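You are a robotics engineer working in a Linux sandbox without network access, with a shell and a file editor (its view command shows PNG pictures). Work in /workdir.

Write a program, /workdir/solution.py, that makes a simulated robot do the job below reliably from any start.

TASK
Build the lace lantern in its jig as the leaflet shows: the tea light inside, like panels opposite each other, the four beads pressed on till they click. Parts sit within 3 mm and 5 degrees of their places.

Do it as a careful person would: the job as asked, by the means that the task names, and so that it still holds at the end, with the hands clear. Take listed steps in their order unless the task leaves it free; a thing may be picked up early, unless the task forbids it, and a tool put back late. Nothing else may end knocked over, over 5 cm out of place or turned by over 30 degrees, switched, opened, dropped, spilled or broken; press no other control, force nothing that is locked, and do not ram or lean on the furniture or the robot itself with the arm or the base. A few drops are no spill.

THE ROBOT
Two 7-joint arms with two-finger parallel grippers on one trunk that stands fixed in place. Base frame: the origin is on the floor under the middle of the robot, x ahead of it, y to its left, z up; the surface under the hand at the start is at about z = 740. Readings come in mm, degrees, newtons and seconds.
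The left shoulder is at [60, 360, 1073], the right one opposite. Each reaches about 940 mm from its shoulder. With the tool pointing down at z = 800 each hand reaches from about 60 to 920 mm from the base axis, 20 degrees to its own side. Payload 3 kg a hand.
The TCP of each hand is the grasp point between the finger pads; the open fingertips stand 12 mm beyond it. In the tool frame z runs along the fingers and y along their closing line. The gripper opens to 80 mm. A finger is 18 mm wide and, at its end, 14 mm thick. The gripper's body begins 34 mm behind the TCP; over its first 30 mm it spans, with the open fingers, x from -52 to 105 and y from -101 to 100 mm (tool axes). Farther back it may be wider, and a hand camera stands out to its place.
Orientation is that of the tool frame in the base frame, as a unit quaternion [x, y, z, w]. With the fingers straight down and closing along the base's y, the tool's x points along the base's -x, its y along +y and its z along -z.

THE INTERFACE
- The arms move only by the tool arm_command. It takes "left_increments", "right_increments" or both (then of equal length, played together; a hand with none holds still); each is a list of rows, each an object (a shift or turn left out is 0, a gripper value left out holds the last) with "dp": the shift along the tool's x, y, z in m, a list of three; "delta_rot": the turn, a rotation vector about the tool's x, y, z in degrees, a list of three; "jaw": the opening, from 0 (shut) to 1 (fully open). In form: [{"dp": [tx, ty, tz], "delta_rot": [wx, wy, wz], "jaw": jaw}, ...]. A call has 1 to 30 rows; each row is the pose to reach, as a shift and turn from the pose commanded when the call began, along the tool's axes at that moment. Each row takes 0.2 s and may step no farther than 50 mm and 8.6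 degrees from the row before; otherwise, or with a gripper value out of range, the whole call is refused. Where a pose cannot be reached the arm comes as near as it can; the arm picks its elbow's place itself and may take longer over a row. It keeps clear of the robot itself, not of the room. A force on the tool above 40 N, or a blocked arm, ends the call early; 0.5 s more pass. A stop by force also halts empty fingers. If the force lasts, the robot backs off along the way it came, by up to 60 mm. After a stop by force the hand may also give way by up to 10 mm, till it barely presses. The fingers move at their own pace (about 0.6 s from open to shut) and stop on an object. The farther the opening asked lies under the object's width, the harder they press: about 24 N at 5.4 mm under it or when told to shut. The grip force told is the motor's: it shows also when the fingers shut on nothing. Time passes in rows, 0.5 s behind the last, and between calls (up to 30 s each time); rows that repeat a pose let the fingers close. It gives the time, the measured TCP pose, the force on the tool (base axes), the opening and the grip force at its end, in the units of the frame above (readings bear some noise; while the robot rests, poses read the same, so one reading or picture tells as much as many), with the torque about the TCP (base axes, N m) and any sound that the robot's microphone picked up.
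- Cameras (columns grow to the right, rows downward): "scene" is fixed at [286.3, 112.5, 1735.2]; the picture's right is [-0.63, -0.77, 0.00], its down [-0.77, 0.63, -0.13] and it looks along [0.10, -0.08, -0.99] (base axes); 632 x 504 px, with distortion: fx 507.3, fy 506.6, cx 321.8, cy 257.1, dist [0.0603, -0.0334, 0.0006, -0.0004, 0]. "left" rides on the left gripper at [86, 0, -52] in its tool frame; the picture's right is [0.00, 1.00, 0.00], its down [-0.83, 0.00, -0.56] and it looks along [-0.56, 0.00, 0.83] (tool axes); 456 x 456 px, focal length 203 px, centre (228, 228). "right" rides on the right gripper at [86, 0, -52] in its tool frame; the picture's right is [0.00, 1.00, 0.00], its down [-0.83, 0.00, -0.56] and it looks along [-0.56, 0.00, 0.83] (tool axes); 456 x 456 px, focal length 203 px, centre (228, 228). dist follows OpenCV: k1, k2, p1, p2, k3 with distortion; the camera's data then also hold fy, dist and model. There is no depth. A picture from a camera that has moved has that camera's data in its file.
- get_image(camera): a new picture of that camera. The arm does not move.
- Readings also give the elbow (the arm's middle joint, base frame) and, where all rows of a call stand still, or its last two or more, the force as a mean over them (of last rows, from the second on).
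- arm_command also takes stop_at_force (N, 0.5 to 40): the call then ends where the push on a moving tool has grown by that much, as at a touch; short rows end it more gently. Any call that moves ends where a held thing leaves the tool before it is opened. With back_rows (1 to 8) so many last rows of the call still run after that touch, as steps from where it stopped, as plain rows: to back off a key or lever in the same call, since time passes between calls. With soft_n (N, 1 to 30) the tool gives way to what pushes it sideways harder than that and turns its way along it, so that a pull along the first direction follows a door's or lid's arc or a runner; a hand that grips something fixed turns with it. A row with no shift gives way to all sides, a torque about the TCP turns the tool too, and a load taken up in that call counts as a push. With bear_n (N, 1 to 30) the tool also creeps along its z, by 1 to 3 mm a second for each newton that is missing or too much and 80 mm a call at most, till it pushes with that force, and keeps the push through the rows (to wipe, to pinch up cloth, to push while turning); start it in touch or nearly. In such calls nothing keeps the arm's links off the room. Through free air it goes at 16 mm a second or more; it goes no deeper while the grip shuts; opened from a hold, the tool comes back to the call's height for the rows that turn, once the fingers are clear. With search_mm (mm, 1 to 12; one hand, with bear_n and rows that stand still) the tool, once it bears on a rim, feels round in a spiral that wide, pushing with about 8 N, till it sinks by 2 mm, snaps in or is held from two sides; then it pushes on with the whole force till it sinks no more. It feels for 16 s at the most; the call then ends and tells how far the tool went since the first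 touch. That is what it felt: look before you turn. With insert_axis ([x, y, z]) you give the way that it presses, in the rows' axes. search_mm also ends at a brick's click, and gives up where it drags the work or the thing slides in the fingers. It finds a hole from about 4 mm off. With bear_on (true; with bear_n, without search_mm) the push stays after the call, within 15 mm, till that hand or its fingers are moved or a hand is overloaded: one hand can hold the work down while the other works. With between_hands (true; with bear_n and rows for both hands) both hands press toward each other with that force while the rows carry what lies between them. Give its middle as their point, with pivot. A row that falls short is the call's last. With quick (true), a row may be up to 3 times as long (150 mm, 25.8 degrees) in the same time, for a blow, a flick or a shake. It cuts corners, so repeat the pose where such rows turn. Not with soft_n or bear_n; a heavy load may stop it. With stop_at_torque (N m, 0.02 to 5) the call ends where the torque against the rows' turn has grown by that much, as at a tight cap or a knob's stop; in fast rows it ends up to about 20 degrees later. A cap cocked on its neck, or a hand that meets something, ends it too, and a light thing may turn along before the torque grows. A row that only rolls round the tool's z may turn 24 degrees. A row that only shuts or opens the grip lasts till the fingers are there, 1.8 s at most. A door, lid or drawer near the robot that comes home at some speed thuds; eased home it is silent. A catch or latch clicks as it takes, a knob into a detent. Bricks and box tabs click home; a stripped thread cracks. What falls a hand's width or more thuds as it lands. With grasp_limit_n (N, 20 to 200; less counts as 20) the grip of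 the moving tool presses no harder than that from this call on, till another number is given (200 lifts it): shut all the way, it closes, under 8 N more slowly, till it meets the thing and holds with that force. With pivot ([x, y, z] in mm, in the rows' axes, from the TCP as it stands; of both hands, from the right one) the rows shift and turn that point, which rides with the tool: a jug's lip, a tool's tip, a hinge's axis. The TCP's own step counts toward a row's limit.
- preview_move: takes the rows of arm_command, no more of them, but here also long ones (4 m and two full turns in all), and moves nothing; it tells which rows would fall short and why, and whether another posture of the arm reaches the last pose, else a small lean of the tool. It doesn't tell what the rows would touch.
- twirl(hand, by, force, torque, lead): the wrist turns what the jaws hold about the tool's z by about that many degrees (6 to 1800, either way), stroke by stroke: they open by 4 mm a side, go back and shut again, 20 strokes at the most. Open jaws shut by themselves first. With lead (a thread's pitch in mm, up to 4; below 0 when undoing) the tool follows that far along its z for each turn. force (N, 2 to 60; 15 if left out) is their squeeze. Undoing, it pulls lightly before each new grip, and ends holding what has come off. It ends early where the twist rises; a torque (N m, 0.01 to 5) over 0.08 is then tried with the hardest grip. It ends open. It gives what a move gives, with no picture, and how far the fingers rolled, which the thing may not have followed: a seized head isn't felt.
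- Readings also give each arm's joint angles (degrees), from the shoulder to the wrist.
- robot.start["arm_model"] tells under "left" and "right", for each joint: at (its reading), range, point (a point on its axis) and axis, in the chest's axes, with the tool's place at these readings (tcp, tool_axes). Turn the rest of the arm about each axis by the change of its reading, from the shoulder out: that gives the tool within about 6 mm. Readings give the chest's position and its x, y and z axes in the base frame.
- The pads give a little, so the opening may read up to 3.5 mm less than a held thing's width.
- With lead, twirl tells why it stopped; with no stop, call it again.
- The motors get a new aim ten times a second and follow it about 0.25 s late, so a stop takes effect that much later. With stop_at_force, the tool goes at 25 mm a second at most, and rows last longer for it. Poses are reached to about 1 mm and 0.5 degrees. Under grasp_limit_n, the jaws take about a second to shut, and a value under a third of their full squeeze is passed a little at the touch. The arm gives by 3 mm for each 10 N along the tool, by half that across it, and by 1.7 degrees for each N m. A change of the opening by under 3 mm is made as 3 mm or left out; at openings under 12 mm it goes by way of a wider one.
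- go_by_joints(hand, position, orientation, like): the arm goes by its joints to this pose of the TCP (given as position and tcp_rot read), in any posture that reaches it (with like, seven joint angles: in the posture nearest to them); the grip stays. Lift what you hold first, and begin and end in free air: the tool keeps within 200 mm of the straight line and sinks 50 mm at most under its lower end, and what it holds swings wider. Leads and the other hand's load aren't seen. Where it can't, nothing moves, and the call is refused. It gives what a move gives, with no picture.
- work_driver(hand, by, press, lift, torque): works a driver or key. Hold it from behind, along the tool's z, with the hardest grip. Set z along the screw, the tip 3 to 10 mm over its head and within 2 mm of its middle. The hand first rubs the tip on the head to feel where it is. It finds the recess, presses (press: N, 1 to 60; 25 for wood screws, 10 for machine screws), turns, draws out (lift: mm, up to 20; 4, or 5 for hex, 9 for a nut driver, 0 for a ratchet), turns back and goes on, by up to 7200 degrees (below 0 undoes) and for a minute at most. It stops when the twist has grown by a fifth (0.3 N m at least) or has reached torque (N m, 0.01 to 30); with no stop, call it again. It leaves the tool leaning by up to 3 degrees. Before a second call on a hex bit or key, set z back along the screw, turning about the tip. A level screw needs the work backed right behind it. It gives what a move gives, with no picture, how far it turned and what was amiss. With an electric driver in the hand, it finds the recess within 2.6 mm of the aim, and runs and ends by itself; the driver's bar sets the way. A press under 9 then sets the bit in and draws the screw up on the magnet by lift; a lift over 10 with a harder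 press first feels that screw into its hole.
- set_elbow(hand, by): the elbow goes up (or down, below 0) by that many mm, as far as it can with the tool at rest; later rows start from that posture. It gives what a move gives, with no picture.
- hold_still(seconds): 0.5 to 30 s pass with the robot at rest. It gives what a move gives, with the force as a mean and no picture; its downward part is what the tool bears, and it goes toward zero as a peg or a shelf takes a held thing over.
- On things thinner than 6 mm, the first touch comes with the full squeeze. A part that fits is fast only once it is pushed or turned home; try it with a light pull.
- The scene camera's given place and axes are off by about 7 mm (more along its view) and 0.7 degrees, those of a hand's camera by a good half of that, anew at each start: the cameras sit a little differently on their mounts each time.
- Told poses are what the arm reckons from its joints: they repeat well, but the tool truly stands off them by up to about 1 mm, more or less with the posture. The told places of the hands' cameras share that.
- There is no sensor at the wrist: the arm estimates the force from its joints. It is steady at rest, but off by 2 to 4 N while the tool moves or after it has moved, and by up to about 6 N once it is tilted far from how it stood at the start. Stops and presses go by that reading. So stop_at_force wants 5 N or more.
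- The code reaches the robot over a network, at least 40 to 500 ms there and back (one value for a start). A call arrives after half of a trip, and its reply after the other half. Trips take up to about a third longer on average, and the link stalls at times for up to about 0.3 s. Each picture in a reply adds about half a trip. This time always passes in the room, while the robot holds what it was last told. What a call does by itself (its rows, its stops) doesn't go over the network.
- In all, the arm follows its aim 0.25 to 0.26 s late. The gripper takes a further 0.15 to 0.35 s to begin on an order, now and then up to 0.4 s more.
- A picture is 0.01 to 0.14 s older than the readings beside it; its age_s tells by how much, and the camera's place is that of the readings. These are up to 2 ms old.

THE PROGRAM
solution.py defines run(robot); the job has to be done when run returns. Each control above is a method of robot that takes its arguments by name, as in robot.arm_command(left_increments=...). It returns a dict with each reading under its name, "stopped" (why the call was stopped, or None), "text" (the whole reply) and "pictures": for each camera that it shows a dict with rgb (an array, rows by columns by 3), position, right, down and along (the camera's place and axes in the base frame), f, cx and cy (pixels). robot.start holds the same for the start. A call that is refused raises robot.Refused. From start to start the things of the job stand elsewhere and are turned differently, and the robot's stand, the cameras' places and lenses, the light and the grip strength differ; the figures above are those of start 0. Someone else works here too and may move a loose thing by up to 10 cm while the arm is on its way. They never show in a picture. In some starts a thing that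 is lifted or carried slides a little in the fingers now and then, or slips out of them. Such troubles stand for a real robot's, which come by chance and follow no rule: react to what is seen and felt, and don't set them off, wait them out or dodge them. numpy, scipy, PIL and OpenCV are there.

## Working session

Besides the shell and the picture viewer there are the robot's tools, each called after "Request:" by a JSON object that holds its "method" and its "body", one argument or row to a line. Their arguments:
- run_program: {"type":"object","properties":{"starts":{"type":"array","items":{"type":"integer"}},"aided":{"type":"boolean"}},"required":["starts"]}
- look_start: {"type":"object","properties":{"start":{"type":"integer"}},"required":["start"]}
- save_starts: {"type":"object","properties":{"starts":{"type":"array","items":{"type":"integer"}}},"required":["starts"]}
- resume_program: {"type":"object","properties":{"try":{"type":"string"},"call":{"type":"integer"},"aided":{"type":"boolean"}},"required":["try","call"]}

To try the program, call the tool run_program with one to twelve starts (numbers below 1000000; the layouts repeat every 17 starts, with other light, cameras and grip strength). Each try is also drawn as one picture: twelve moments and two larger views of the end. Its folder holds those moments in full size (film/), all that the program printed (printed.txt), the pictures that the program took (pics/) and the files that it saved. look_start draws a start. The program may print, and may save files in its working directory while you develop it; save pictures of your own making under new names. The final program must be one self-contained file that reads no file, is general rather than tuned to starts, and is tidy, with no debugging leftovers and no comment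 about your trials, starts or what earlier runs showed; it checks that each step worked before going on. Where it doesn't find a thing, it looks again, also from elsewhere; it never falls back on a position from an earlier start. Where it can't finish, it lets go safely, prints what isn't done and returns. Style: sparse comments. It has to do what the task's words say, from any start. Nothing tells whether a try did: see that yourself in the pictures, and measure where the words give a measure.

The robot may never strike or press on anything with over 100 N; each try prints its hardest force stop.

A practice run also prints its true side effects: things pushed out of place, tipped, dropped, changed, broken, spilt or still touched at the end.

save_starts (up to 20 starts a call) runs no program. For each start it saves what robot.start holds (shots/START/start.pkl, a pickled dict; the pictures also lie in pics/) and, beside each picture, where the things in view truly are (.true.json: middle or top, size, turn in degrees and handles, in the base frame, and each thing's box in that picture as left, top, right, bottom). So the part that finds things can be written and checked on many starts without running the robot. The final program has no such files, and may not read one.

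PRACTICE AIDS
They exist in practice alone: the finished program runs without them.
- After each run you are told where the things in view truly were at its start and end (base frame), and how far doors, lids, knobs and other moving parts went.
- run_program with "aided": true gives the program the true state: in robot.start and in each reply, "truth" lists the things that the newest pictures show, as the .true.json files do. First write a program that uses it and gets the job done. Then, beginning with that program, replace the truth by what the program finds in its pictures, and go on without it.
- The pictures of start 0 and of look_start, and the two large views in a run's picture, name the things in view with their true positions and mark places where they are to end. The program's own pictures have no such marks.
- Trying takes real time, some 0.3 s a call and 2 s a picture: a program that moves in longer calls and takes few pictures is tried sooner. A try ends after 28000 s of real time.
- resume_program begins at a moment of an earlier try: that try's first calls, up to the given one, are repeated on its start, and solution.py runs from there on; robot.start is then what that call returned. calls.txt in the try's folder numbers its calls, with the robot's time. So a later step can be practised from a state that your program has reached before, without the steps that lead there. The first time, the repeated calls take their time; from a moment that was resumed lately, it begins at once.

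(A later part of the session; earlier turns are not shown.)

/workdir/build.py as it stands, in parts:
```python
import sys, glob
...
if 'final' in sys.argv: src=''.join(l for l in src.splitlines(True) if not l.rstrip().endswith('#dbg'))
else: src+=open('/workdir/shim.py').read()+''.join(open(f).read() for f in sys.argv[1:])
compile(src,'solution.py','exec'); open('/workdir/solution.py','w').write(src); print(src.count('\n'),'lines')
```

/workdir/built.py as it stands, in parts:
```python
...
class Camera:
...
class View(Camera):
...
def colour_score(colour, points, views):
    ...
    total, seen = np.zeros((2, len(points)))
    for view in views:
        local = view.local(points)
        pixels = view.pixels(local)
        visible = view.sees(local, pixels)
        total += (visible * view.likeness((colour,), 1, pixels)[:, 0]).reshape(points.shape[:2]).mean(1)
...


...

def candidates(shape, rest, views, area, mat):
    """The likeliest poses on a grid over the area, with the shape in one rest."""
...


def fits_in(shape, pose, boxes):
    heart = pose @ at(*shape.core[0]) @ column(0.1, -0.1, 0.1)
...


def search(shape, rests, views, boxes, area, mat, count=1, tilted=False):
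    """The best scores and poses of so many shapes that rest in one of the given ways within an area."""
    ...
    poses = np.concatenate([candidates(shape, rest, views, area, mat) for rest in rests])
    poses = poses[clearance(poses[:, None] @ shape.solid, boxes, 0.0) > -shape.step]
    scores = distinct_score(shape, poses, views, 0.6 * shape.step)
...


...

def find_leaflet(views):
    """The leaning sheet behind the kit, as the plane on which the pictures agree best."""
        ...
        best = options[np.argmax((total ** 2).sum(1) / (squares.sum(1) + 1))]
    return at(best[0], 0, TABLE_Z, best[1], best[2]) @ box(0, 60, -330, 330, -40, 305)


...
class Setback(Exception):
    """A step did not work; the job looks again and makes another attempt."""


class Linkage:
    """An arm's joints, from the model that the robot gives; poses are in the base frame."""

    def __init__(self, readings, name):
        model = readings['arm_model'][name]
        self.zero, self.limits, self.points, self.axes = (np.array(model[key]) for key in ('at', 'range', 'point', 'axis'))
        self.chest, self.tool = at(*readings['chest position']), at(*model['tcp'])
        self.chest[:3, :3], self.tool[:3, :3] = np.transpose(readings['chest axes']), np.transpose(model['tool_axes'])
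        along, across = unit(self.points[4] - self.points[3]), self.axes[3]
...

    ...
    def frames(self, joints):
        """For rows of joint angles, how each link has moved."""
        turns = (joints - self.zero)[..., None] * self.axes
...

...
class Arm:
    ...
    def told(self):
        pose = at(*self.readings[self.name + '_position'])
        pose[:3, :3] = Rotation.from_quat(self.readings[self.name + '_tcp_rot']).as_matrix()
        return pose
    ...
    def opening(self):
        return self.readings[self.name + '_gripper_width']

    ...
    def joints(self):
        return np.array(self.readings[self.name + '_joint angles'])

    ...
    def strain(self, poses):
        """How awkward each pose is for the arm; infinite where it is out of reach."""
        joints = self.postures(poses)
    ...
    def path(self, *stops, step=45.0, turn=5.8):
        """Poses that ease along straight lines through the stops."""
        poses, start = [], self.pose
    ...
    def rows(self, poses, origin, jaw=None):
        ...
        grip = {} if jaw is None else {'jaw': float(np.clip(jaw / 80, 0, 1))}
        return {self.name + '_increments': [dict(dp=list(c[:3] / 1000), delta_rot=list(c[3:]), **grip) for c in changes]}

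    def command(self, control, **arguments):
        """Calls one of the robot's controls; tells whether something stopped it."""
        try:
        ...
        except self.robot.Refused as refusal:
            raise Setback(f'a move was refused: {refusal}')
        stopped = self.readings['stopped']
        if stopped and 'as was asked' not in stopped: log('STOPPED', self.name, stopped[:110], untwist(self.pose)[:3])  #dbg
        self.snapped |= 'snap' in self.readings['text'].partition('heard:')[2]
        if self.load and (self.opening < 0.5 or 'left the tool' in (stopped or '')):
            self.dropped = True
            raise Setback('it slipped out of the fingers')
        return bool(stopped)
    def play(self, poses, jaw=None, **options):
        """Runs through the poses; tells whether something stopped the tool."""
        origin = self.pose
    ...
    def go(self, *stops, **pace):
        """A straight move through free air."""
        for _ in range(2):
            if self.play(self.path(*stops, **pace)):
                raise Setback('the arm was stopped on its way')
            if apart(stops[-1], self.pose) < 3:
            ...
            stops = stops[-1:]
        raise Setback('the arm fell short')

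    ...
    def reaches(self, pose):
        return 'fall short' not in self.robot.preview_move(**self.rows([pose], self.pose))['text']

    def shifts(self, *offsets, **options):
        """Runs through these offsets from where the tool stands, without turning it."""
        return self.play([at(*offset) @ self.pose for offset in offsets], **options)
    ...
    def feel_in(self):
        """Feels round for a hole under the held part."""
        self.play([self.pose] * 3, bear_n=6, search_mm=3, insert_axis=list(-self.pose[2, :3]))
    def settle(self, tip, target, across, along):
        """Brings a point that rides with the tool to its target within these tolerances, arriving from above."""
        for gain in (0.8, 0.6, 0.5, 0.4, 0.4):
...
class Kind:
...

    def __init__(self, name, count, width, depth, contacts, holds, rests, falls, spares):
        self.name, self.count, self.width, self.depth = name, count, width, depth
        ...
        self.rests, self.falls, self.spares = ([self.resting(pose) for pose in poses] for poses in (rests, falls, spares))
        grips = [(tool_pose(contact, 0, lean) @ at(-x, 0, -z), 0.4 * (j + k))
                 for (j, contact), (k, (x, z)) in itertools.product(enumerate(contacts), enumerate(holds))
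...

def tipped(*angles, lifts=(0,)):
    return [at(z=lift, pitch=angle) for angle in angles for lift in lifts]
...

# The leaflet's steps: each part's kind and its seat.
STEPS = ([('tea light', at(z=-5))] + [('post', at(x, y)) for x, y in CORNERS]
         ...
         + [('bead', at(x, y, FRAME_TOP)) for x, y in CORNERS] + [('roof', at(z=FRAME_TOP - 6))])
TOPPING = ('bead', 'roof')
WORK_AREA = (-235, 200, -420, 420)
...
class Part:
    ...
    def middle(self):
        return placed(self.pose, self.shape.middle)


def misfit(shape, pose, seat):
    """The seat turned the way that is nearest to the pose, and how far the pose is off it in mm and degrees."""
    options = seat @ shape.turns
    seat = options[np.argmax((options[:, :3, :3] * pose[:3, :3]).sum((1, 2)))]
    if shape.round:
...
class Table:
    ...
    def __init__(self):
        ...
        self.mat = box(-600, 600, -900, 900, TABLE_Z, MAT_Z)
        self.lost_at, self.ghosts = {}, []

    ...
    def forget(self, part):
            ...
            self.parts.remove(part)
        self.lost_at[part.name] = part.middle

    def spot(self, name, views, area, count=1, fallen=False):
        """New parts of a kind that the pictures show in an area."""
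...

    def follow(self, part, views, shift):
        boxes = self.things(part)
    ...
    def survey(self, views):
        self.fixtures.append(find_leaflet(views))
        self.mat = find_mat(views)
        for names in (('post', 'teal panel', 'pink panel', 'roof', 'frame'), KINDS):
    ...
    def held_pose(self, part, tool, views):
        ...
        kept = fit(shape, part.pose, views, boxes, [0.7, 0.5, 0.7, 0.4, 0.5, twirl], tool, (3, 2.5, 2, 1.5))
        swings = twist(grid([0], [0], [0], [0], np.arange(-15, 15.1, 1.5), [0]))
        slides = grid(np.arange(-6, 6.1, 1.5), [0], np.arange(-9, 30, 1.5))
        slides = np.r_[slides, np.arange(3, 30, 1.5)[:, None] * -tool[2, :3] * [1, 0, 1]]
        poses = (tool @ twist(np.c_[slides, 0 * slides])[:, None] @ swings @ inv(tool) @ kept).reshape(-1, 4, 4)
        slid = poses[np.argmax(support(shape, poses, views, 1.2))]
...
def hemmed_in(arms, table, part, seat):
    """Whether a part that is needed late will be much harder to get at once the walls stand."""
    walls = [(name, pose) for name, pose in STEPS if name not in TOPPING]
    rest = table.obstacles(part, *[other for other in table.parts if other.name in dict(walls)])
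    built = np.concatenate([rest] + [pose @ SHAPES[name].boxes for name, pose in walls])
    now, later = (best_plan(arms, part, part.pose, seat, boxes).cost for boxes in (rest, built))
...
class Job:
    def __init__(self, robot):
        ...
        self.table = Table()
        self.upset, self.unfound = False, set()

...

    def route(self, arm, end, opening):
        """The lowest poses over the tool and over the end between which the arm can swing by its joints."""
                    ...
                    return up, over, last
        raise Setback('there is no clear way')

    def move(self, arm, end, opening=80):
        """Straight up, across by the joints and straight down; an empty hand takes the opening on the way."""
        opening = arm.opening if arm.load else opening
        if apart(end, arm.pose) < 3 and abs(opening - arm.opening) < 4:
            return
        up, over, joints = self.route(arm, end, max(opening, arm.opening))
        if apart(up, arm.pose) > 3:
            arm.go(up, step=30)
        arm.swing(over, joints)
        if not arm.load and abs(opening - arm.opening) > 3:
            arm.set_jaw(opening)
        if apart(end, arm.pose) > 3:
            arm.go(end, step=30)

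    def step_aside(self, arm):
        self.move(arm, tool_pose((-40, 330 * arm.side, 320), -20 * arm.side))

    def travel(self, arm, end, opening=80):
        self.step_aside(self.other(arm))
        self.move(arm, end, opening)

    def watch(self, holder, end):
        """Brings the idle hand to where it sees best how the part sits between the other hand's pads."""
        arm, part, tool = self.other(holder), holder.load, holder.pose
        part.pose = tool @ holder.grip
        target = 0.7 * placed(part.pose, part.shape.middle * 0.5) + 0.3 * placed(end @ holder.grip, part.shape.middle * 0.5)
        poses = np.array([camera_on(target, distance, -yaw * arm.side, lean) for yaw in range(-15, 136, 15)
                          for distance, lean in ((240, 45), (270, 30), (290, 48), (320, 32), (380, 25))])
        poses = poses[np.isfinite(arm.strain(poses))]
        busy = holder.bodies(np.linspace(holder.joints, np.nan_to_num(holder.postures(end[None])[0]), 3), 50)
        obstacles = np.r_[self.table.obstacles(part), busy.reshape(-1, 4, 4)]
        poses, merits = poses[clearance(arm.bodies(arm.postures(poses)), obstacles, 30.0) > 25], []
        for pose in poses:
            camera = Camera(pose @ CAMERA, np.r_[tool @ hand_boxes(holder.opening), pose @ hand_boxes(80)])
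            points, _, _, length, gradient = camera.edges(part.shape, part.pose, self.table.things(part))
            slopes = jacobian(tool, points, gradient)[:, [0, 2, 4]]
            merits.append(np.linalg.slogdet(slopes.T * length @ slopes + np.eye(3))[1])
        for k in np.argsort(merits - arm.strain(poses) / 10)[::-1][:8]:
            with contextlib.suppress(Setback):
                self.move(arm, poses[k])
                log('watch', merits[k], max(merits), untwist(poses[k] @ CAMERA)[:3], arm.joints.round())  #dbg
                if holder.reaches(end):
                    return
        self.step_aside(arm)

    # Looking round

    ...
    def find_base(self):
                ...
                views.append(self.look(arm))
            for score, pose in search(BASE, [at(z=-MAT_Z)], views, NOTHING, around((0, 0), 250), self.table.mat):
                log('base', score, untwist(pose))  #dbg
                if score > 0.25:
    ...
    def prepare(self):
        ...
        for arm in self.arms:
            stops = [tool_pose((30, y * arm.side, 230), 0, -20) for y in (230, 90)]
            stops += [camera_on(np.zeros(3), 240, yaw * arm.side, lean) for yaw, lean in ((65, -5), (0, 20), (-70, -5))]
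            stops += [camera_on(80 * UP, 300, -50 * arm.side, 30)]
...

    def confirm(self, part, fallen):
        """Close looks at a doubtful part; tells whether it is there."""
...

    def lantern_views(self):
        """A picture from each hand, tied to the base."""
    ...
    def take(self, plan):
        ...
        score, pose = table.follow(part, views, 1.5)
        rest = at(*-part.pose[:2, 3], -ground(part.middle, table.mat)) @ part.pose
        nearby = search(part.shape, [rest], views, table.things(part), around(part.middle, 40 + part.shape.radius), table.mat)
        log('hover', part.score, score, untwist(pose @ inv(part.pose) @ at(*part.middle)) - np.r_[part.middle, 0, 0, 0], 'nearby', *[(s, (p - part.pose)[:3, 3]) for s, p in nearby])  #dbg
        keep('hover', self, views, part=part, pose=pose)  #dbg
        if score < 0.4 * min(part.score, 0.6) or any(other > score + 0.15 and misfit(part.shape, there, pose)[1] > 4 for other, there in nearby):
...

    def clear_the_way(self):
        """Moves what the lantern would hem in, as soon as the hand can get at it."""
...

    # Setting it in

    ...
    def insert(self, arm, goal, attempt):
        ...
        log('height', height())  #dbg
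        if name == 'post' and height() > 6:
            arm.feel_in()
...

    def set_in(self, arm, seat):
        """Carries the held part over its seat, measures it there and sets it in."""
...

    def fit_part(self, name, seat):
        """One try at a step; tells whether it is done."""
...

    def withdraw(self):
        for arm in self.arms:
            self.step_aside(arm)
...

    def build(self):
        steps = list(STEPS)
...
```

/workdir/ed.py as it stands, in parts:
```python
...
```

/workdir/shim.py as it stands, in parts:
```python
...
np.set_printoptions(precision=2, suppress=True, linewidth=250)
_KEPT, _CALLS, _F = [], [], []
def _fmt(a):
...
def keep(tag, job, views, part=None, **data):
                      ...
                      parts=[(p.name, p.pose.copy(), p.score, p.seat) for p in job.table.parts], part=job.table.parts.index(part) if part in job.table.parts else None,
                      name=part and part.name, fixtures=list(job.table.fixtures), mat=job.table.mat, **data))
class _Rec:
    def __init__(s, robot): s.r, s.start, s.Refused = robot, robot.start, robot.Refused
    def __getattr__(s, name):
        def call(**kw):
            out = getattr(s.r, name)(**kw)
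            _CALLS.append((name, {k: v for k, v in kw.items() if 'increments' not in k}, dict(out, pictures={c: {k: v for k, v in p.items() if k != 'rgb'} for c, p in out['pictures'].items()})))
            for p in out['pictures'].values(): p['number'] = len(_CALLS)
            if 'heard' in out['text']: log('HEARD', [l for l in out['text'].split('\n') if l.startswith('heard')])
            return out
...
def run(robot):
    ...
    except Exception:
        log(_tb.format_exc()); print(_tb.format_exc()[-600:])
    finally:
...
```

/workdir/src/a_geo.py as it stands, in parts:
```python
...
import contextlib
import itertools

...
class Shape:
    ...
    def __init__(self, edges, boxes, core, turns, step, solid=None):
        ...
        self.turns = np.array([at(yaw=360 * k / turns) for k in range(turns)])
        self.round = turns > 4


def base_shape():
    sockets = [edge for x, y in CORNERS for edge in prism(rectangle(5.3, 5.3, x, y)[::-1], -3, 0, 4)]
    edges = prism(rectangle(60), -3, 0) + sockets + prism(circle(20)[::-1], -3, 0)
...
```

```bash
cd /workdir && cat > src/d_arm.py <<'E'


# The arms

# The joint angles that keep an arm from folding up or flipping its wrist, and the limits of the room it may use.
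COMFORT = np.array([[-90, 110], [-55, 90], [-60, 60], [20, 163], [-115, 115], [-25, 170], [-203, 113]])
WALLS = np.array([at(yaw=turn) @ box(-900, 900, 640, 740, -700, 900) for turn in (0, 180)])
BERTH = 50.0


class Setback(Exception):
    """A step did not work; the job looks again and makes another attempt."""


class Refusal(Setback):
    """The robot would not make a move."""


class Linkage:
    """An arm's joints, from the model that the robot gives; poses are in the base frame."""

    def __init__(self, readings, name):
        model = readings['arm_model'][name]
        self.zero, self.limits, self.points, self.axes = (np.array(model[key]) for key in ('at', 'range', 'point', 'axis'))
        self.chest, self.tool = at(*readings['chest position']), at(*model['tcp'])
        self.chest[:3, :3], self.tool[:3, :3] = np.transpose(readings['chest axes']), np.transpose(model['tool_axes'])
        self.limbs = np.array([self.limb(self.points[1]), self.limb(self.points[4])])
        self.seeds = grid(range(-20, 81, 20), (-25, 5, 35), [0], (90, 120, 150), (-70, 0, 70), (25, 60, 95), range(-195, 106, 50))
        self.seeded = KDTree(self.features(self.tools(self.seeds)))

    def limb(self, end):
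        """A box from the elbow to the shoulder or the wrist."""
        elbow, along, across = at(*self.points[3]), unit(end - self.points[3]), self.axes[3]
        elbow[:3, :3] = np.c_[np.cross(across, along), across, along]
        return elbow @ column(75, -60, norm(end - self.points[3]) + 40)

    @staticmethod
    def features(poses):
        return (poses[:, :3] * [150, 150, 300, 1]).reshape(-1, 12)

    def frames(self, joints):
        """For rows of joint angles, how each link has moved."""
        turns = (joints - self.zero)[..., None] * self.axes
        steps = twist(np.concatenate([0 * turns, turns], -1))
        steps[..., :3, 3] = self.points - (steps[..., :3, :3] @ self.points[..., None])[..., 0]
        return np.stack(list(itertools.accumulate([self.chest, *steps.swapaxes(0, 1)], np.matmul))[1:], 1)

    def tools(self, joints):
        return self.frames(joints)[:, -1] @ self.tool

    def solve(self, poses, near=None):
        """Joint angles for each pose, with the elbow up or as in the near ones; NaN where there are none."""
        joints = self.seeds[self.seeded.query(self.features(poses))[1]] if near is None else np.tile(near, (len(poses), 1))
        stiffness, neutral = np.array([0, 0, 1, 0, 0.03, 0, 0]), 0 if near is None else near
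        for damping in np.geomspace(10, 0.02, 10):
            frames = self.frames(joints)
            tools, turned = frames[:, -1] @ self.tool, frames[..., :3, :3]
            axes = (turned @ self.axes[..., None])[..., 0]
            levers = tools[:, None, :3, 3] - (turned @ self.points[..., None])[..., 0] - frames[..., :3, 3]
            slopes = np.concatenate([np.radians(np.cross(axes, levers)), 4 * axes], -1)
            turn = Rotation.from_matrix(poses[:, :3, :3] @ tools[:, :3, :3].swapaxes(1, 2))
            error = np.c_[(poses - tools)[:, :3, 3], 4 * turn.as_rotvec(degrees=True)]
            step = np.linalg.solve(slopes @ slopes.swapaxes(1, 2) + damping * np.diag(stiffness + 0.2),
                                   slopes @ error[..., None] - (damping * stiffness * (joints - neutral))[..., None])
            joints = np.clip(joints + np.clip(step[..., 0], -25, 25), *COMFORT.T)
        return np.where(norm(error, axis=1, keepdims=True) < 2, joints, np.nan)


class Arm:
    def __init__(self, robot, readings, name, side):
        self.robot, self.readings, self.name, self.side = robot, readings, name, side
        self.linkage, self.home = Linkage(readings, name), tool_pose((-40, 330 * side, 320), -20 * side)
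        self.kit = at(550, 0, SURFACE_HEIGHT - TABLE_Z)
        self.mount, self.offset, self.birch = np.eye(4), np.zeros(3), np.float32([0.03, -0.09])
        self.load = self.grip = self.origin = None
        self.snapped = self.dropped = False
        self.mishaps = []

    @property
    def told(self):
        pose = at(*self.readings[self.name + '_position'])
        pose[:3, :3] = Rotation.from_quat(self.readings[self.name + '_tcp_rot']).as_matrix()
        return pose

    @property
    def pose(self):
        return inv(self.kit) @ self.told

    @property
    def opening(self):
        return self.readings[self.name + '_gripper_width']

    @property
    def joints(self):
        return np.array(self.readings[self.name + '_joint angles'])

    def postures(self, poses, near=None):
        return self.linkage.solve(self.kit @ poses, near) if len(poses) else np.zeros((0, 7))

    def bodies(self, joints, opening=80):
        """The limbs, the hand and its load, with room for it to slide down, at rows of joint angles."""
        frames = inv(self.kit) @ self.linkage.frames(joints)
        hand = np.r_[hand_boxes(opening), [box(-9, 9, -1 - opening / 2, 1 + opening / 2, -34, 12)]]
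        if self.load:
            load = grown(self.grip @ self.load.shape.boxes, 5)
            hand = np.r_[hand, load, at(*-20 * self.pose[2, :3]) @ load]
        return np.concatenate([frames[:, 2:4] @ self.linkage.limbs, frames[:, 6:] @ self.linkage.tool @ hand], 1)

    def strain(self, poses):
        """How awkward each pose is for the arm; infinite where it is out of reach."""
        joints = self.postures(poses)
        share = np.abs(joints - self.linkage.limits.mean(1)) / np.ptp(self.linkage.limits, axis=1) * 2
        costs = 2 * (share ** 10).sum(1) + share[:, 6] + np.abs(joints[:, 0]) / 40 + np.abs(joints[:, 2]) / 15
        costs += np.maximum(20 - joints[:, 5], 0) / 20 + np.maximum(-self.side * poses[:, 1, 3] - 60, 0) / 40
        for mishap in self.mishaps:
            costs += 3 * (norm(Linkage.features(poses - mishap), axis=1) < 70)
        reached = np.flatnonzero(np.isfinite(costs))
        if len(reached):
            costs[reached[clearance(self.bodies(joints[reached]), WALLS, BERTH) < BERTH]] = np.inf
        return np.nan_to_num(costs, nan=np.inf, posinf=np.inf)

    def path(self, *stops, step=45.0, turn=5.8):
        """Poses that ease along straight lines through the stops."""
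        poses, start = [], self.pose
        for end in stops:
            change = untwist(inv(start) @ end)
            count = int(np.ceil(1.25 * max(norm(change[:3]) / step, norm(change[3:]) / turn, 0.1)))
            shares = np.arange(1, count + 1) / count
            poses += list(start @ twist(np.outer(shares - 0.04 * np.sin(2 * np.pi * shares), change))) + [end]
            start = end
        return poses

    def rows(self, poses, origin, jaw=None):
        changes = [untwist(inv(origin) @ pose) for pose in poses]
        grip = {} if jaw is None else {'jaw': float(np.clip(jaw / 80, 0, 1))}
        return {self.name + '_increments': [dict(dp=list(c[:3] / 1000), delta_rot=list(c[3:]), **grip) for c in changes]}

    def command(self, control, **arguments):
        """Calls one of the robot's controls; tells whether something stopped it."""
        try:
            self.readings.update(control(**arguments))
        except self.robot.Refused as refusal:
            log('REFUSED', self.name, refusal, self.joints.round(), np.round(arguments.get('like', 0)))  #dbg
            raise Refusal(f'a move was refused: {refusal}') from None
        stopped = self.readings['stopped']
        if stopped and 'as was asked' not in stopped: log('STOPPED', self.name, stopped[:110], untwist(self.pose)[:3])  #dbg
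        self.snapped |= 'snap' in self.readings['text'].partition('heard:')[2]
        if self.load and (self.opening < 0.5 or 'left the tool' in (stopped or '')):
            self.dropped = True
            raise Setback('it slipped out of the fingers')
        return bool(stopped)

    def play(self, poses, jaw=None, **options):
        """Runs through the poses; tells whether something stopped the tool."""
        origin = self.pose
        for k in range(0, len(poses), 30):
            if self.command(self.robot.arm_command, **self.rows(poses[k:k + 30], origin, jaw), **options):
                return True
            origin = poses[k:k + 30][-1]
        return False

    def go(self, *stops, **pace):
        """A straight move through free air."""
        for _ in range(2):
            if self.play(self.path(*stops, **pace)):
                raise Setback('the arm was stopped on its way')
            if apart(stops[-1], self.pose) < 3:
                return
            stops = stops[-1:]
        log('SHORT', self.name, self.joints.round(), self.readings['text'].partition('out of reach')[2][:170])  #dbg
        raise Refusal('the arm fell short')

    def swing(self, pose, joints):
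        """Goes by the joints, in legs that keep the tool near a straight line."""
        places = self.linkage.tools(np.linspace(self.joints, joints, 13))[:, :3, 3]
        bulge = norm(places - np.linspace(places[0], places[-1], 13), axis=1).max()
        legs = np.linspace(self.joints, joints, 2 + int(np.sqrt(bulge / 50)))[1:]
        for told, like in zip([*self.linkage.tools(legs)[:-1], self.kit @ pose], legs):
            if self.command(self.robot.go_by_joints, hand=self.name, position=list(told[:3, 3]), like=list(like),
                            orientation=list(Rotation.from_matrix(told[:3, :3]).as_quat())):
                raise Setback('the arm was stopped on its way')

    def reaches(self, pose):
        return 'fall short' not in self.robot.preview_move(**self.rows([pose], self.pose))['text']

    def shifts(self, *offsets, **options):
        """Runs through these offsets from where the tool stands, without turning it."""
        return self.play([at(*offset) @ self.pose for offset in offsets], **options)

    def lift(self, height, step=15):
        self.go(at(z=height) @ self.pose, step=step)

    def lower(self, depth, force, step=1.5):
        return self.shifts(*np.linspace(0, -depth, int(depth / step) + 2)[1:, None] * UP, stop_at_force=force)

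    def feel_in(self):
        """Feels round for a hole under the held part."""
        self.play([self.pose] * 3, bear_n=6, search_mm=3, insert_axis=list(-self.pose[2, :3]))

    def settle(self, tip, target, across, along):
        """Brings a point that rides with the tool to its target within these tolerances, arriving from above."""
        for gain in (0.8, 0.6, 0.5, 0.4, 0.4):
            error = target - placed(self.pose, tip)
            if norm(error[:2]) < across and abs(error[2]) < along:
                break
            self.shifts(*[gain * error + lift * UP for lift in (2, 2, 1, 0)])

    def set_jaw(self, opening):
        self.load, self.dropped = None, False
        self.play([self.pose], opening)


Stop = collections.namedtuple('Stop', 'cost pose joints')


class Router:
    """Finds an arm's way: straight up, across by the joints, and straight down."""

    def __init__(self, arm, idle, obstacles, opening):
        self.arm, self.obstacles, self.opening, self.known = arm, obstacles, opening, {}
        self.bounds = np.r_[WALLS, idle.bodies(idle.joints[None], idle.opening)[0]]
        self.berth = clearance(arm.bodies(arm.joints[None], opening), self.bounds, BERTH)[0] - 3

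    def room(self, joints):
        """For rows of joint angles, whether the arm is clear of the walls and the other arm, and of all things."""
        bodies = self.arm.bodies(joints, self.opening)
        within = clearance(bodies, self.bounds, BERTH) > self.berth
        return within, within & (clearance(bodies, self.obstacles) > 15)

    def ladder(self, pose, joints):
        """The stops in free air that a straight move joins to a pose."""
        heights = np.array([0, 20, 40, 60, 80, 105, 130, 160, 200, 240])
        poses = raised(pose, heights)
        rungs = np.r_[[joints], self.arm.postures(poses[1:], joints)]
        within, free = self.room(np.nan_to_num(rungs))
        smooth = np.cumprod(np.r_[True, np.abs(np.diff(rungs, axis=0)).max(1) < 25] & within)
        return [Stop(heights[k] / 20, poses[k], rungs[k]) for k in np.flatnonzero(smooth & free)]

    def stopovers(self):
        places = grid([-60, -130], [60, 190, 320], [220, 310]) * [1, self.arm.side, 1]
        poses = np.array([tool_pose(place, yaw * self.arm.side) for place in places for yaw in (-100, -20)])
        return [Stop(15, pose, joints) for pose, joints in zip(poses, self.arm.postures(poses)) if np.isfinite(joints[0])]

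    def joins(self, first, last):
        key = (*first.joints, *last.joints)
        if key not in self.known:
            count = 12 + int(np.abs(first.joints - last.joints).max() / 3)
            self.known[key] = self.room(np.linspace(first.joints, last.joints, count))[1].all()
        return self.known[key]

    def find(self, end, whim):
        """The stops of the shortest clear way to a pose; with a whim, of some other."""
        joints = self.arm.postures(end[None])[0]
        ups, overs = self.ladder(self.arm.pose, self.arm.joints), [] if np.isnan(joints[0]) else self.ladder(end, joints)
        ways = [*itertools.product(ups, overs), *itertools.product(ups, self.stopovers(), overs)]
        costs = [sum(stop.cost for stop in way) + np.abs(np.diff([stop.joints for stop in way], axis=0)).max(1).sum() / 30
                 for way in ways]
        for k in np.argsort(costs + 20 * whim * np.random.default_rng().random(len(ways))):
            if all(map(self.joins, ways[k], ways[k][1:])):
                return ways[k]
        log('NO WAY', self.arm.name, self.arm.joints.round(), untwist(end)[:3], joints.round(), len(ups), len(overs), self.berth)  #dbg
        raise Setback('there is no clear way')
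E
cat > e1.py <<'E'
from ed import *
between('f','    def route(self','    def watch(self','''    def move(self, arm, end, opening=80):
        """Takes a hand to a pose round everything else; an empty one takes the opening on the way."""
        opening = arm.opening if arm.load else opening
        for whim in range(4):
            if apart(end, arm.pose) < 3 and abs(opening - arm.opening) < 4:
                return
            router = Router(arm, self.other(arm), self.table.obstacles(arm.load), max(opening, arm.opening))
            up, *stops = router.find(end, whim)
            with contextlib.suppress(Refusal):
                if up.cost:
                    arm.go(up.pose, step=30)
                for stop in stops:
                    arm.swing(stop.pose, stop.joints)
                if not arm.load and abs(opening - arm.opening) > 3:
                    arm.set_jaw(opening)
                if apart(end, arm.pose) > 3:
                    arm.go(end, step=30)
                return
        raise Setback('the arm does not get there')

    def travel(self, arm, end, opening=80):
        self.move(self.other(arm), self.other(arm).home)
        self.move(arm, end, opening)

    def withdraw(self):
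        """Takes both hands out of the way, the outer one first if it can."""
        outer, inner = sorted(self.arms, key=lambda arm: -arm.side * arm.pose[1, 3])
        with contextlib.suppress(Setback):
            self.move(outer, outer.home)
        self.move(inner, inner.home)
        self.move(outer, outer.home)
        return True

''')
between('f','    def watch(self','    # Looking round','''    def watch(self, holder, end):
        """Brings the idle hand to where it sees best how the part sits between the other hand's pads."""
        arm, part, tool = self.other(holder), holder.load, holder.pose
        part.pose = tool @ holder.grip
        target = 0.7 * placed(part.pose, part.shape.middle * 0.5) + 0.3 * placed(end @ holder.grip, part.shape.middle * 0.5)
        poses = np.array([camera_on(target, distance, -yaw * arm.side, lean) for yaw in range(-15, 136, 15)
                          for distance, lean in ((240, 45), (270, 30), (290, 48), (320, 32), (380, 25))])
        poses = poses[np.isfinite(arm.strain(poses))]
        busy = holder.bodies(holder.postures(np.array([at(z=10) @ tool, (tool + end) / 2, end]), holder.joints), 50)
        bodies, merits = arm.bodies(arm.postures(poses)), []
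        poses = poses[(clearance(bodies, busy.reshape(-1, 4, 4), 60.0) > BERTH + 3) & (clearance(bodies, self.table.obstacles(part)) > 18)]
        for pose in poses:
            camera = Camera(pose @ CAMERA, np.r_[tool @ hand_boxes(holder.opening), pose @ hand_boxes(80)])
            points, _, _, length, gradient = camera.edges(part.shape, part.pose, self.table.things(part))
            slopes = jacobian(tool, points, gradient)[:, [0, 2, 4]]
            merits.append(np.linalg.slogdet(slopes.T * length @ slopes + np.eye(3))[1])
        for k in np.argsort(merits - arm.strain(poses) / 4)[::-1][:8]:
            with contextlib.suppress(Setback):
                self.move(arm, poses[k])
                log('watch', merits[k], max(merits), untwist(poses[k] @ CAMERA)[:3], arm.joints.round())  #dbg
                if holder.reaches(end):
                    return
        self.move(arm, arm.home)

''')
between('f','    def withdraw(self):\n        for arm','    def build','')
E
python3 e1.py; grep -n "step_aside" src/*.py
```

```text
(no output)
```

```bash
cd /workdir && cat > e1.py <<'E'
from ed import *
sub('f',"busy = holder.bodies(holder.postures(np.array([at(z=10) @ tool, (tool + end) / 2, end]), holder.joints), 50)",
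 "busy = holder.bodies(holder.postures(raised(end, np.linspace(0, (tool - end)[2, 3] + 10, 3)), holder.joints), 50)")
between('c','def candidates(','def fits_in(','''def likeliest(shape, poses, views, count):
    if len(poses) <= count:
        return poses
    return poses[np.argsort(outline_score(shape, poses, views, 0.6 * shape.step, 0.3))[-count:]]


def tinted(shape, points, views):
    """Which sets of points have the shape's colour."""
    colour, least = colour_score(shape.colours[0], points, views), 0.45 if shape.colours[0] == 'pale' else 0.27
    return colour > max(least, (least + 0.15) * colour.max(initial=0) * (points.shape[1] > 1))


def headings(shape, rest):
    """The yaws worth trying for a shape that turns about its first core point."""
    reach = norm((placed(rest, shape.points) - placed(rest, shape.core[0]))[:, :2], axis=1).max()
    return np.arange(0, 360 / len(shape.turns) if abs(rest[2, 2]) > 0.99 else 360, np.degrees(1.5 * shape.step / reach))


def resting_poses(shape, rest, views, area, mat):
    """The likeliest poses on a grid over the area, with the shape in one rest on the mat or the table."""
    pivot = placed(rest, shape.core[0])
    spots = grid(np.arange(*area[:2], shape.step), np.arange(*area[2:], shape.step), [pivot[2]])
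    spots[:, 2] += ground(spots, mat)
    spots = spots[tinted(shape, spots[:, None], views)]
    poses = twist(np.c_[spots, 0 * spots]) @ at(*-pivot) @ rest
    if shape.radius < 15:
        poses = likeliest(shape, poses, views, 3000)
        poses = poses[np.argsort(distinct_score(shape, poses, views, 0.6 * shape.step, 0.3))[-500:]]
    turns = np.array([inv(rest) @ at(*pivot, yaw) @ at(*-pivot) @ rest for yaw in headings(shape, rest)])
    poses = (poses[:, None] @ turns).reshape(-1, 4, 4)
    poses[:, 2, 3] = rest[2, 3] + ground(placed(poses, shape.middle[None])[:, 0], mat)
    return likeliest(shape, poses[tinted(shape, placed(poses, shape.core), views)], views, 1500)


class Relief:
    """The height of the table and the things on it, by the millimetre."""

    def __init__(self, boxes):
        self.heights, corners = np.full((1600, 1600), TABLE_Z, np.float32), placed(boxes, grid(*[(-1, 1)] * 3))
        for points in corners[np.argsort(corners[..., 2].max(1))]:
            cv2.fillConvexPoly(self.heights, cv2.convexHull(np.int32(points[:, 1::-1] + 800.5)), points[:, 2].max())

    def under(self, spots, offsets=np.zeros(3)):
        """The height under each of the offsets from each spot."""
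        cells = [np.int32(np.round(points[..., 0]) * 1600 + np.round(points[..., 1])) for points in (spots + 800, offsets)]
        return self.heights.take(np.add.outer(*cells))


def fallen_poses(shape, tilts, views, area, relief):
    """The likeliest poses on a grid over the area, with the shape come to rest on whatever is there."""
    spots = grid(np.arange(*area[:2], shape.step), np.arange(*area[2:], shape.step), [0])
    spots[:, 2] = relief.under(spots)
    spots = spots[np.any([tinted(shape, spots[:, None] + lift * UP, views) for lift in np.arange(2, 2 * shape.radius, 8)], 0)]
    poses = [NOTHING]
    for yaw in headings(shape, tilts[0]):
        turned = at(yaw=yaw) @ tilts @ at(*-shape.core[0])
        filling = placed(turned, shape.filling)
        lifts = (relief.under(spots, filling) - np.float32(filling[..., 2])).max(-1)
        middles = lifts + placed(turned, shape.middle[None])[:, 0, 2]
        for tilt in np.argsort(middles, 1).T[:2]:
            shifts = np.c_[spots[:, :2], lifts[np.arange(len(spots)), tilt], 0 * spots]
            poses.append((twist(shifts) @ turned[tilt])[shifts[:, 2] < 160])
    poses = np.concatenate(poses)
    return likeliest(shape, poses[tinted(shape, placed(poses, shape.core), views)], views, 1500)


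''')
between('c','def search(','    poses = poses[clearance','''def search(shape, poses, views, boxes, count=1, tilted=False):
    """The best scores and poses of so many shapes, starting from the given poses."""
''')
sub('c','''    return at(best[0], 0, TABLE_Z, best[1], best[2]) @ box(0, 60, -330, 330, -40, 305)
''','''    plane, columns = at(best[0], 0, TABLE_Z, best[1], best[2]), np.arange(-450.0, 451, 3)
    points = placed(plane, grid([0], columns, np.linspace(15, 250, 60))).reshape(len(columns), -1, 3)
    gains = np.convolve(np.clip(agreement(points, views, 1.0), 0, 3), np.ones(140), 'same')
    return plane @ at(y=columns[np.argmax(gains)]) @ box(0, 60, -235, 235, -40, 305)


def changed_places(before, after, kit, boxes, vacated):
    """Where two pictures of the fixed camera differ, other than at the vacated boxes; the biggest change first."""
    old, new = (cv2.GaussianBlur(np.log(picture['rgb'] + np.float32(10)), (0, 0), 1.0) for picture in (before, after))
    change = np.abs(new - old - np.median(new - old, (0, 1))).max(2)
    mask = cv2.morphologyEx(np.uint8(change > 0.13), cv2.MORPH_OPEN, np.ones((3, 3)))
    rows, columns = np.nonzero(mask)
    if not len(rows):
        return []
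    lens = np.array([[after['f'], 0, after['cx']], [0, after.get('fy', after['f']), after['cy']], [0, 0, 1]])
    slopes = cv2.undistortPoints(np.c_[columns, rows][:, None] + 0.5, lens, np.array(after.get('dist', [0.0] * 5)))[:, 0]
    eye = placed(inv(kit), after['position'])
    rays = np.c_[slopes, np.ones(len(rows))] @ np.array([after['right'], after['down'], after['along']]) @ kit[:3, :3]
    points = eye + rays * np.minimum(first_hit(eye, rays, boxes), 1e4)[:, None]
    mask[rows, columns] = np.isinf(first_hit(eye, rays, vacated)) & (np.abs(points) < (330, 500, 150)).all(1)
    count, labels = cv2.connectedComponents(cv2.dilate(mask, np.ones((5, 5))))
    blobs = [(labels * mask)[rows, columns] == k for k in range(1, count)]
    return [np.median(points[blob], 0) for blob in sorted(blobs, key=lambda blob: -change[rows, columns][blob].sum()) if blob.sum() > 8]
''')
between('c','def find_leaflet(','    plane, columns','''def agreement(points, views, blur):
    """For each set of points, how well the pictures agree on the detail there."""
    total, squares = 0, 0
    for view in views:
        detail = np.tanh(3.3 * sum(cv2.split(view.logs(blur) - view.logs(4 * blur))))
        local = view.local(points)
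        pixels = view.pixels(local)
        values = (sample(detail, pixels) * view.sees(local, pixels)).reshape(len(points), -1)
        total, squares = total + values, squares + values ** 2
    return (total ** 2).sum(1) / (squares.sum(1) + 1)


def find_leaflet(views):
    """The leaning sheet behind the kit, as a box behind the plane on which the pictures agree best."""
    sheet = grid([0], np.linspace(-150, 150, 45), np.linspace(20, 160, 20))
    best = np.array([180.0, 0.0, 31.0])
    for blur, steps in ((3.0, grid(range(-60, 61, 6), range(-15, 16, 3), [-4, 0, 4])),
                        (1.5, grid(*[range(-3, 4)] * 3) * [2, 1, 1.5]), (1.0, grid(*[range(-2, 3)] * 3) * [1, 0.5, 0.7])):
        planes = np.array([at(x, 0, TABLE_Z, yaw, lean) for x, yaw, lean in best + steps])
        best = best + steps[np.argmax(agreement(placed(planes, sheet), views, blur))]
''')
sub('a','''        self.round = turns > 4
''','''        self.round = turns > 4
        counts = 2 + np.int32(2 * norm(self.boxes[:, :3, :3], axis=1) / max(7, self.radius / 5))
        self.filling = np.concatenate([placed(piece, grid(*(np.linspace(-1, 1, n) for n in count)))
                                       for piece, count in zip(self.boxes, counts)])
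''')
between('e','    def __init__(self, name, count','        grips = [','''    def __init__(self, name, count, width, depth, contacts, holds, rests, falls, spares, least=0.28):
        self.name, self.count, self.width, self.depth, self.least = name, count, width, depth, least
        self.shape, self.opening, self.falls = SHAPES[name], max(width + 11, 14), falls
        self.rests, self.spares = ([self.resting(pose) for pose in poses] for poses in (rests, spares))
''')
between('e','def tipped(','# The leaflet','''def tipped(*angles):
    return [at(pitch=angle) for angle in angles]


def propped(pose, angles=(), ways=(0, 90, 180, 270)):
    """A pose and the ways in which it may be tilted by what it lies on."""
    return np.array([pose] + [at(yaw=way, pitch=angle) @ at(yaw=-way) @ pose for angle in angles for way in ways])


CORNER_HOLDS = [(-4.5, 8.5), (4.5, 8.5)]
SLOPES = (6, 12, 20, 30, 42, 56, 72)
PANEL = dict(count=2, width=2, depth=POST_TOP, contacts=[(0, 0, 82.5)], holds=[(0, 3.5), (0, 6.5)], rests=tipped(0), spares=[],
             falls=[propped(at(roll=90), SLOPES, range(0, 360, 45))])
KINDS = {kind.name: kind for kind in (
    Kind('post', count=4, width=16, depth=12, contacts=[(0, 0, 80), (0, 0, 88), (0, 0, 60)], holds=[(0, 6), (0, 10)] + CORNER_HOLDS,
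         rests=[at(z=2)], spares=tipped(90), falls=[propped(at(pitch=90), SLOPES, (0, 180)), propped(at())]),
    Kind('pink panel', **PANEL),
    Kind('teal panel', **PANEL),
    Kind('roof', count=1, width=16, depth=6, contacts=[(0, 0, 39)], holds=[(0, 3), (0, 6)] + CORNER_HOLDS,
         rests=tipped(0), spares=tipped(0), falls=[propped(at(), SLOPES[:5]), propped(at(pitch=122), SLOPES[1:4:2])]),
    Kind('frame', count=1, width=27, depth=17, contacts=[(0, 40.5, 4)], holds=[(0, 2), (0, 5), (0, 9)],
         rests=[at(z=8)], spares=tipped(0), falls=[propped(at(), SLOPES, range(0, 360, 45))]),
    Kind('tea light', count=1, width=38, depth=5, contacts=[(0, 0, 12)], holds=[(0, 7), (0, 9)],
         rests=tipped(0), spares=tipped(0), falls=[propped(at(), SLOPES[1:4]), propped(at(pitch=90)), propped(at(pitch=136))]),
    Kind('bead', count=4, width=16, depth=9, contacts=[(0, 0, 8), (0, 0, 11)], holds=[(0, 5.5), (0, 8.5)] + CORNER_HOLDS,
         rests=tipped(0, 90), spares=tipped(0, 10, 20, 90), falls=[propped(at()), propped(at(pitch=90))], least=0.24))}

''')
sub('e',"TOPPING = ('bead', 'roof')","WALLING, TOPPING = ('post', 'pink panel', 'teal panel', 'frame'), ('bead', 'roof')")
sub('e',"self.lost_at, self.ghosts = {}, []","self.lost, self.ghosts = {}, []")
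sub('e',"self.lost_at[part.name] = part.middle","self.lost[part.name] = part")
between('e','    def spot(self','    def follow(','''    def spot(self, name, views, area, count=1, fallen=False, hints=()):
        """New parts of a kind that the pictures show in an area, or at the hinted poses."""
        kind, shape = KINDS[name], SHAPES[name]
        if count < 1 or not views:
            return []
        boxes = np.concatenate([self.things()] + [ghost.pose @ shape.boxes for ghost in self.ghosts if ghost.name == name])
        for view in views:
            view.block(boxes)
        poses = np.concatenate([resting_poses(shape, rest, views, area, self.mat) for rest in kind.rests])
        found = search(shape, poses, views, boxes, count) + [refine(shape, pose, views, boxes, 2) for pose in hints]
        if fallen:
            relief = Relief(self.obstacles())
            poses = np.concatenate([fallen_poses(shape, tilts, views, area, relief) for tilts in kind.falls])
            found += [(score - 0.03, pose) for score, pose in search(shape, poses, views, boxes, count, tilted=True)]
        found.sort(key=lambda entry: -entry[0])
        log('spot', name, *[(score, untwist(pose)) for score, pose in found])  #dbg
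        return [Part(name, pose, score) for score, pose in found[:count] if score > FAINT]

''')
sub('e','''        self.fixtures.append(find_leaflet(views))
''','''        for view in views:
            view.block(NOTHING)
        self.fixtures.append(find_leaflet(views))
''')
sub('e','''        swings = twist(grid([0], [0], [0], [0], np.arange(-15, 15.1, 1.5), [0]))
        slides = grid(np.arange(-6, 6.1, 1.5), [0], np.arange(-9, 30, 1.5))
        slides = np.r_[slides, np.arange(3, 30, 1.5)[:, None] * -tool[2, :3] * [1, 0, 1]]
''','''        slides = np.arange(-9, min(30, shape.radius), 1.5)[:, None] * -tool[2, :3] * [1, 0, 1]
        swings = twist(grid([0], [0], [0], [0], np.arange(-15, 15.1, 1.5) if shape.radius > 15 else [0], [0]))
        if shape.radius > 15:
            slides = np.r_[slides, grid(np.arange(-6, 6.1, 1.5), [0], np.arange(-9, 30, 1.5))]
''')
sub('e',"    walls = [(name, pose) for name, pose in STEPS if name not in TOPPING]\n    rest = table.obstacles(part, *[other for other in table.parts if other.name in dict(walls)])\n    built = np.concatenate([rest] + [pose @ SHAPES[name].boxes for name, pose in walls])",
"    rest = table.obstacles(part, *[other for other in table.parts[1:] if other.name not in TOPPING])\n    built = np.concatenate([rest] + [pose @ SHAPES[name].boxes for name, pose in STEPS if name not in TOPPING])")

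sub('f',"        self.upset, self.unfound = False, set()","        self.overview, self.vain_hunts = None, collections.Counter()")
sub('f',"""            for score, pose in search(BASE, [at(z=-MAT_Z)], views, NOTHING, around((0, 0), 250), self.table.mat):
""","""                views[-1].block(NOTHING)
            poses = resting_poses(BASE, at(z=-MAT_Z), views, around((0, 0), 250), self.table.mat)
            for score, pose in search(BASE, poses, views, NOTHING):
""")
sub('f',"""            stops = [tool_pose((30, y * arm.side, 230), 0, -20) for y in (230, 90)]
""","""            stops = [tool_pose((x, y * arm.side, z), 0, lean) for x, y, z, lean in ((30, 230, 230, -20), (100, 165, 215, -34), (30, 90, 230, -20))]
""")
between('f','    def confirm(self','    def lantern_views','''    def examine(self, name, place, hints=()):
        """Close looks for a part near a place; tells whether it is there."""
        radius = SHAPES[name].radius
        views = self.views_of(place, 110 + 2.5 * radius)
        hints = [pose for pose in hints if norm(placed(pose, SHAPES[name].middle) - place) < 2 * radius + 30]
        keep('examine', self, views, name=name, place=place, hints=hints)  #dbg
        for part in self.table.spot(name, views, around(place, 25 + radius), 1, True, hints):
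            if part.score > KINDS[name].least:
                part.sure = True
                self.table.parts.append(part)
                return True
        return False

    def hunt(self, name, leads, hints):
        """Looks for a missing part at the leads, and then all over the table from there outward."""
        if any(self.examine(name, place, hints) for place in leads):
            return True
        places = sorted(grid([-120, 110], [-280, -95, 95, 280], [10]), key=lambda place: norm(place - (leads + [UP])[0]))
        self.table.ghosts.clear()
        for place in places:
            views = self.views_of(place, 260)
            keep('hunt', self, views, name=name, place=place)  #dbg
            for part in self.table.spot(name, views, around(place, 150), 2, True):
                if self.examine(name, part.middle, [part.pose]):
                    return True
                self.table.ghosts.append(part)
        return False

    def take_stock(self, needed, seat):
        """Makes sure of doubtful parts and looks for missing ones, since they may lie in the way."""
        table, before = self.table, self.overview
        self.withdraw()
        self.overview = self.robot.get_image(camera='scene')['pictures']['scene']
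        for part in [part for part in table.parts if not part.sure]:
            table.forget(part)
            self.examine(part.name, part.middle, [part.pose])
        for name, kind in KINDS.items():
            while sum(part.name == name for part in table.parts) < kind.count and self.vain_hunts[name] < 1 + 2 * (name == needed):
                leads, hints, lost = [], [seat] * (name == needed), table.lost.pop(name, None)
                if lost and before:
                    vacated = grown(lost.pose @ lost.shape.boxes, 12)
                    leads = changed_places(before, self.overview, self.arms[0].kit, table.obstacles(), vacated)[:3] + [lost.middle]
                    hints.append(lost.pose)
                    keep('leads', self, [], name=name, scenes=(before['number'], self.overview['number']), vacated=vacated)  #dbg
                log('hunt', name, *leads)  #dbg
                self.vain_hunts[name] += not self.hunt(name, leads + [placed(pose, kind.shape.middle) for pose in hints[:name == needed]], hints)

''')
sub('f','''        rest = at(*-part.pose[:2, 3], -ground(part.middle, table.mat)) @ part.pose
        nearby = search(part.shape, [rest], views, table.things(part), around(part.middle, 40 + part.shape.radius), table.mat)
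''','''        rest = at(*-part.pose[:2, 3], -ground(part.middle, table.mat)) @ part.pose
        nearby = resting_poses(part.shape, rest, views, around(part.middle, 40 + part.shape.radius), table.mat)
        nearby = search(part.shape, nearby, views, table.things(part))
''')
between('f','    def clear_the_way(self','    # Setting it in','''    def make_room(self):
        """Moves a part that the lantern would hem in, if the hand can get at one; tells whether it did."""
        for name in TOPPING:
            seat = dict(STEPS)[name]
            for part in self.table.loose(name):
                if part.hemmed is None:
                    part.hemmed = hemmed_in(self.arms, self.table, part, seat)
                if part.hemmed and self.move_into_the_open(part, seat):
                    return True
        return False

''')
between('f',"        if name == 'post' and height() > 6:","    def set_in(",'''        if name in ('post', 'bead') and height() > 6 and not arm.snapped:
            arm.feel_in()
            log('searched', height(), untwist(inv(goal) @ arm.pose @ arm.grip))  #dbg
        if name == 'bead':
            for force in (20, 30):
                if height() < 6 and not arm.snapped:
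                    arm.lower(0.4 * force + 2, force)
                    log('pressed', height(), arm.snapped)  #dbg
            return arm.snapped or height() < 3
        return height() < min(depth / 2, 4)

''')
between('f','    def fit_part(self',None,'''    def fetch(self, name, seat):
        """Takes the handiest part of a kind, and gives the plan for it; or else makes one handier."""
        table, loose = self.table, self.table.loose(name)
        if not loose:
            raise Setback('it is not to be found')
        plans = [best_plan(self.arms, part, part.pose, seat, table.obstacles(part)) for part in loose]
        plan = min(plans, key=lambda plan: plan.cost - 100 * plan.part.in_the_way)
        if plan.cost > (8 if name == 'bead' else 15) and self.move_into_the_open(plan.part, seat):
            return None
        if np.isinf(plan.cost):
            if any(self.nudge(part) for part in loose):
                return None
            raise Setback('the hand cannot get at it')
        self.take(plan)
        return plan

    def fit_part(self, name, seat, attempt):
        """One try at a step; tells whether it is done."""
        table, kind = self.table, KINDS[name]
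        self.take_stock(name, seat)
        for part in table.loose(name):
            if np.less(misfit(part.shape, part.pose, seat)[1:], (2.0, 3.0)).all() and name != 'bead':
                part.seat = seat
                return True
        if name in WALLING and attempt < 8 and self.make_room():
            return False
        plan = self.fetch(name, seat)
        if not plan:
            return False
        arm, part = plan.arm, plan.part
        arm.mishaps.append(plan.goal @ inv(arm.grip))
        self.set_in(arm, plan.goal)
        arm.mishaps.pop()
        self.release(arm, kind.opening)
        part.pose, part.sure = plan.goal, False
        if name == 'bead' and not arm.snapped:
            self.press_bead(arm, seat)
        part.seat = plan.goal
        views = self.lantern_views()
        score = table.check(part, views)
        log('placed', score)  #dbg
        keep('placed', self, views, part=part, pose=part.pose)  #dbg
        part.sure = arm.snapped if name == 'bead' else score > 0.7 * kind.least
        if not part.sure:
            raise Setback('it does not sit in its place')
        return True

    def free_the_hands(self):
        """Gives up on what has been dropped, and puts back what is still held."""
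        for arm in self.arms:
            if arm.load and arm.dropped:
                arm.load.pose = arm.origin
                self.table.forget(arm.load)
                arm.load = None
            if arm.load:
                self.put_down(arm, arm.origin)

    def persist(self, title, step):
        """Tries a step until it is done; tells whether it is."""
        log('==', title, self.readings['time_s'])  #dbg
        for attempt in range(16):
            try:
                self.free_the_hands()
                if step(attempt):
                    return True
            except Setback as setback:
                log('SETBACK', title, setback)  #dbg
                print(f'{title}: {setback}')
        return False

    def build(self):
        steps = list(STEPS)
        if self.persist('survey', lambda attempt: self.prepare()):
            while steps and self.persist(steps[0][0], functools.partial(self.fit_part, *steps[0])):
                del steps[0]
        self.persist('clearing the hands', lambda attempt: self.withdraw())
        print('Not done: ' + ', '.join(name for name, _ in steps) if steps else 'The lantern is built.')


def run(robot):
    Job(robot).build()
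''')
sub('a','import itertools','import functools\nimport itertools')
sub('e','''        return placed(self.pose, self.shape.middle)

''','''        return placed(self.pose, self.shape.middle)

    @property
    def in_the_way(self):
        return clearance((self.pose @ self.shape.boxes)[None], column(60, MAT_Z, 150)[None])[0] < 0

''')
E
python3 e1.py && python3 - <<'E'
s=open('/workdir/shim.py').read()
s=s.replace("name=part and part.name, fixtures=list(job.table.fixtures), mat=job.table.mat, **data))","fixtures=list(job.table.fixtures), mat=job.table.mat, **{'name': part and part.name, **data}))")
s=s.replace("            out = getattr(s.r, name)(**kw)\n","            if len(_CALLS) > _CAP: raise RuntimeError('dev cap')\n            out = getattr(s.r, name)(**kw)\n")
s=s.replace("_KEPT, _CALLS, _F = [], [], []","_KEPT, _CALLS, _F, _CAP, _print = [], [], [], 1400, print\ndef print(*a):\n    if str(a[0]).startswith(('Not', 'The l')): _print(*a); log(*a)")
s=s.replace("print(_tb.format_exc()[-600:])","_print(_tb.format_exc()[-300:])")
s=s.replace("            if 'heard' in","            if 'hardest press' in out['text'] and 'hardest press' not in _CALLS[-2][2]['text'] and not _HARD: _HARD.append(1); log('HARD', out['text'].partition('hardest press')[2][:60])\n            if 'heard' in")
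s=s.replace("class _Rec:","_HARD = []\nclass _Rec:")
open('/workdir/shim.py','w').write(s)
E
cat t10.py; python3 build.py
```

```text
from dev import *
from numpy.linalg import inv,norm
S.log=lambda *a: print(*a) if 0 else None
for n in map(int,sys.argv[1:]):
    B,arms,V,parts=setup(n); views=[v for v in V[:14] if v.tag!='cal 240 0 -25']; t=time.time()
    T=S.Table(); T.survey(views); out=[]
    for p in T.parts[1:]:
        e=min([S.misfit(p.shape,p.pose,Q)[1:] for k,Q in parts if k==p.name]); out.append(f'{p.name[:4]} {p.score:.2f}/{e[0]:.1f}/{e[1]:.0f}')
    print(n,len(out),*out,round(time.time()-t),sep='|')
    pickle.dump(([(p.name,p.pose,p.score) for p in T.parts],T.fixtures,T.mat,B,parts),open(f'v/tab{n}.pkl','wb')); sys.stdout.flush(); continue
    A2=[S.Arm(None,{},'left',1),S.Arm(None,{},'right',-1)]
    for a in A2: a.kit=S.at(*B)
    out=[]; t=time.time()
    for name,seat in S.STEPS:
        ps=[pl for p in T.loose(name) for pl in S.plans(A2,p,p.pose,seat,T.obstacles(p))]
        if not ps: out.append(name+' NONE'); p=T.loose(name)[0]; p.pose=p.seat=seat; continue
        pl=min(ps,key=lambda p:p.cost); pl.part.pose=pl.part.seat=seat
        out.append(f'{name[:4]} {pl.arm.name[0]} {pl.cost:.1f} {np.degrees(np.arccos(-pl.grasp[2,2])):.0f}/{np.degrees(np.arccos(-pl.end[2,2])):.0f}')
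    print('   ',*out,round(time.time()-t),sep='|',flush=True)
1780 lines
```

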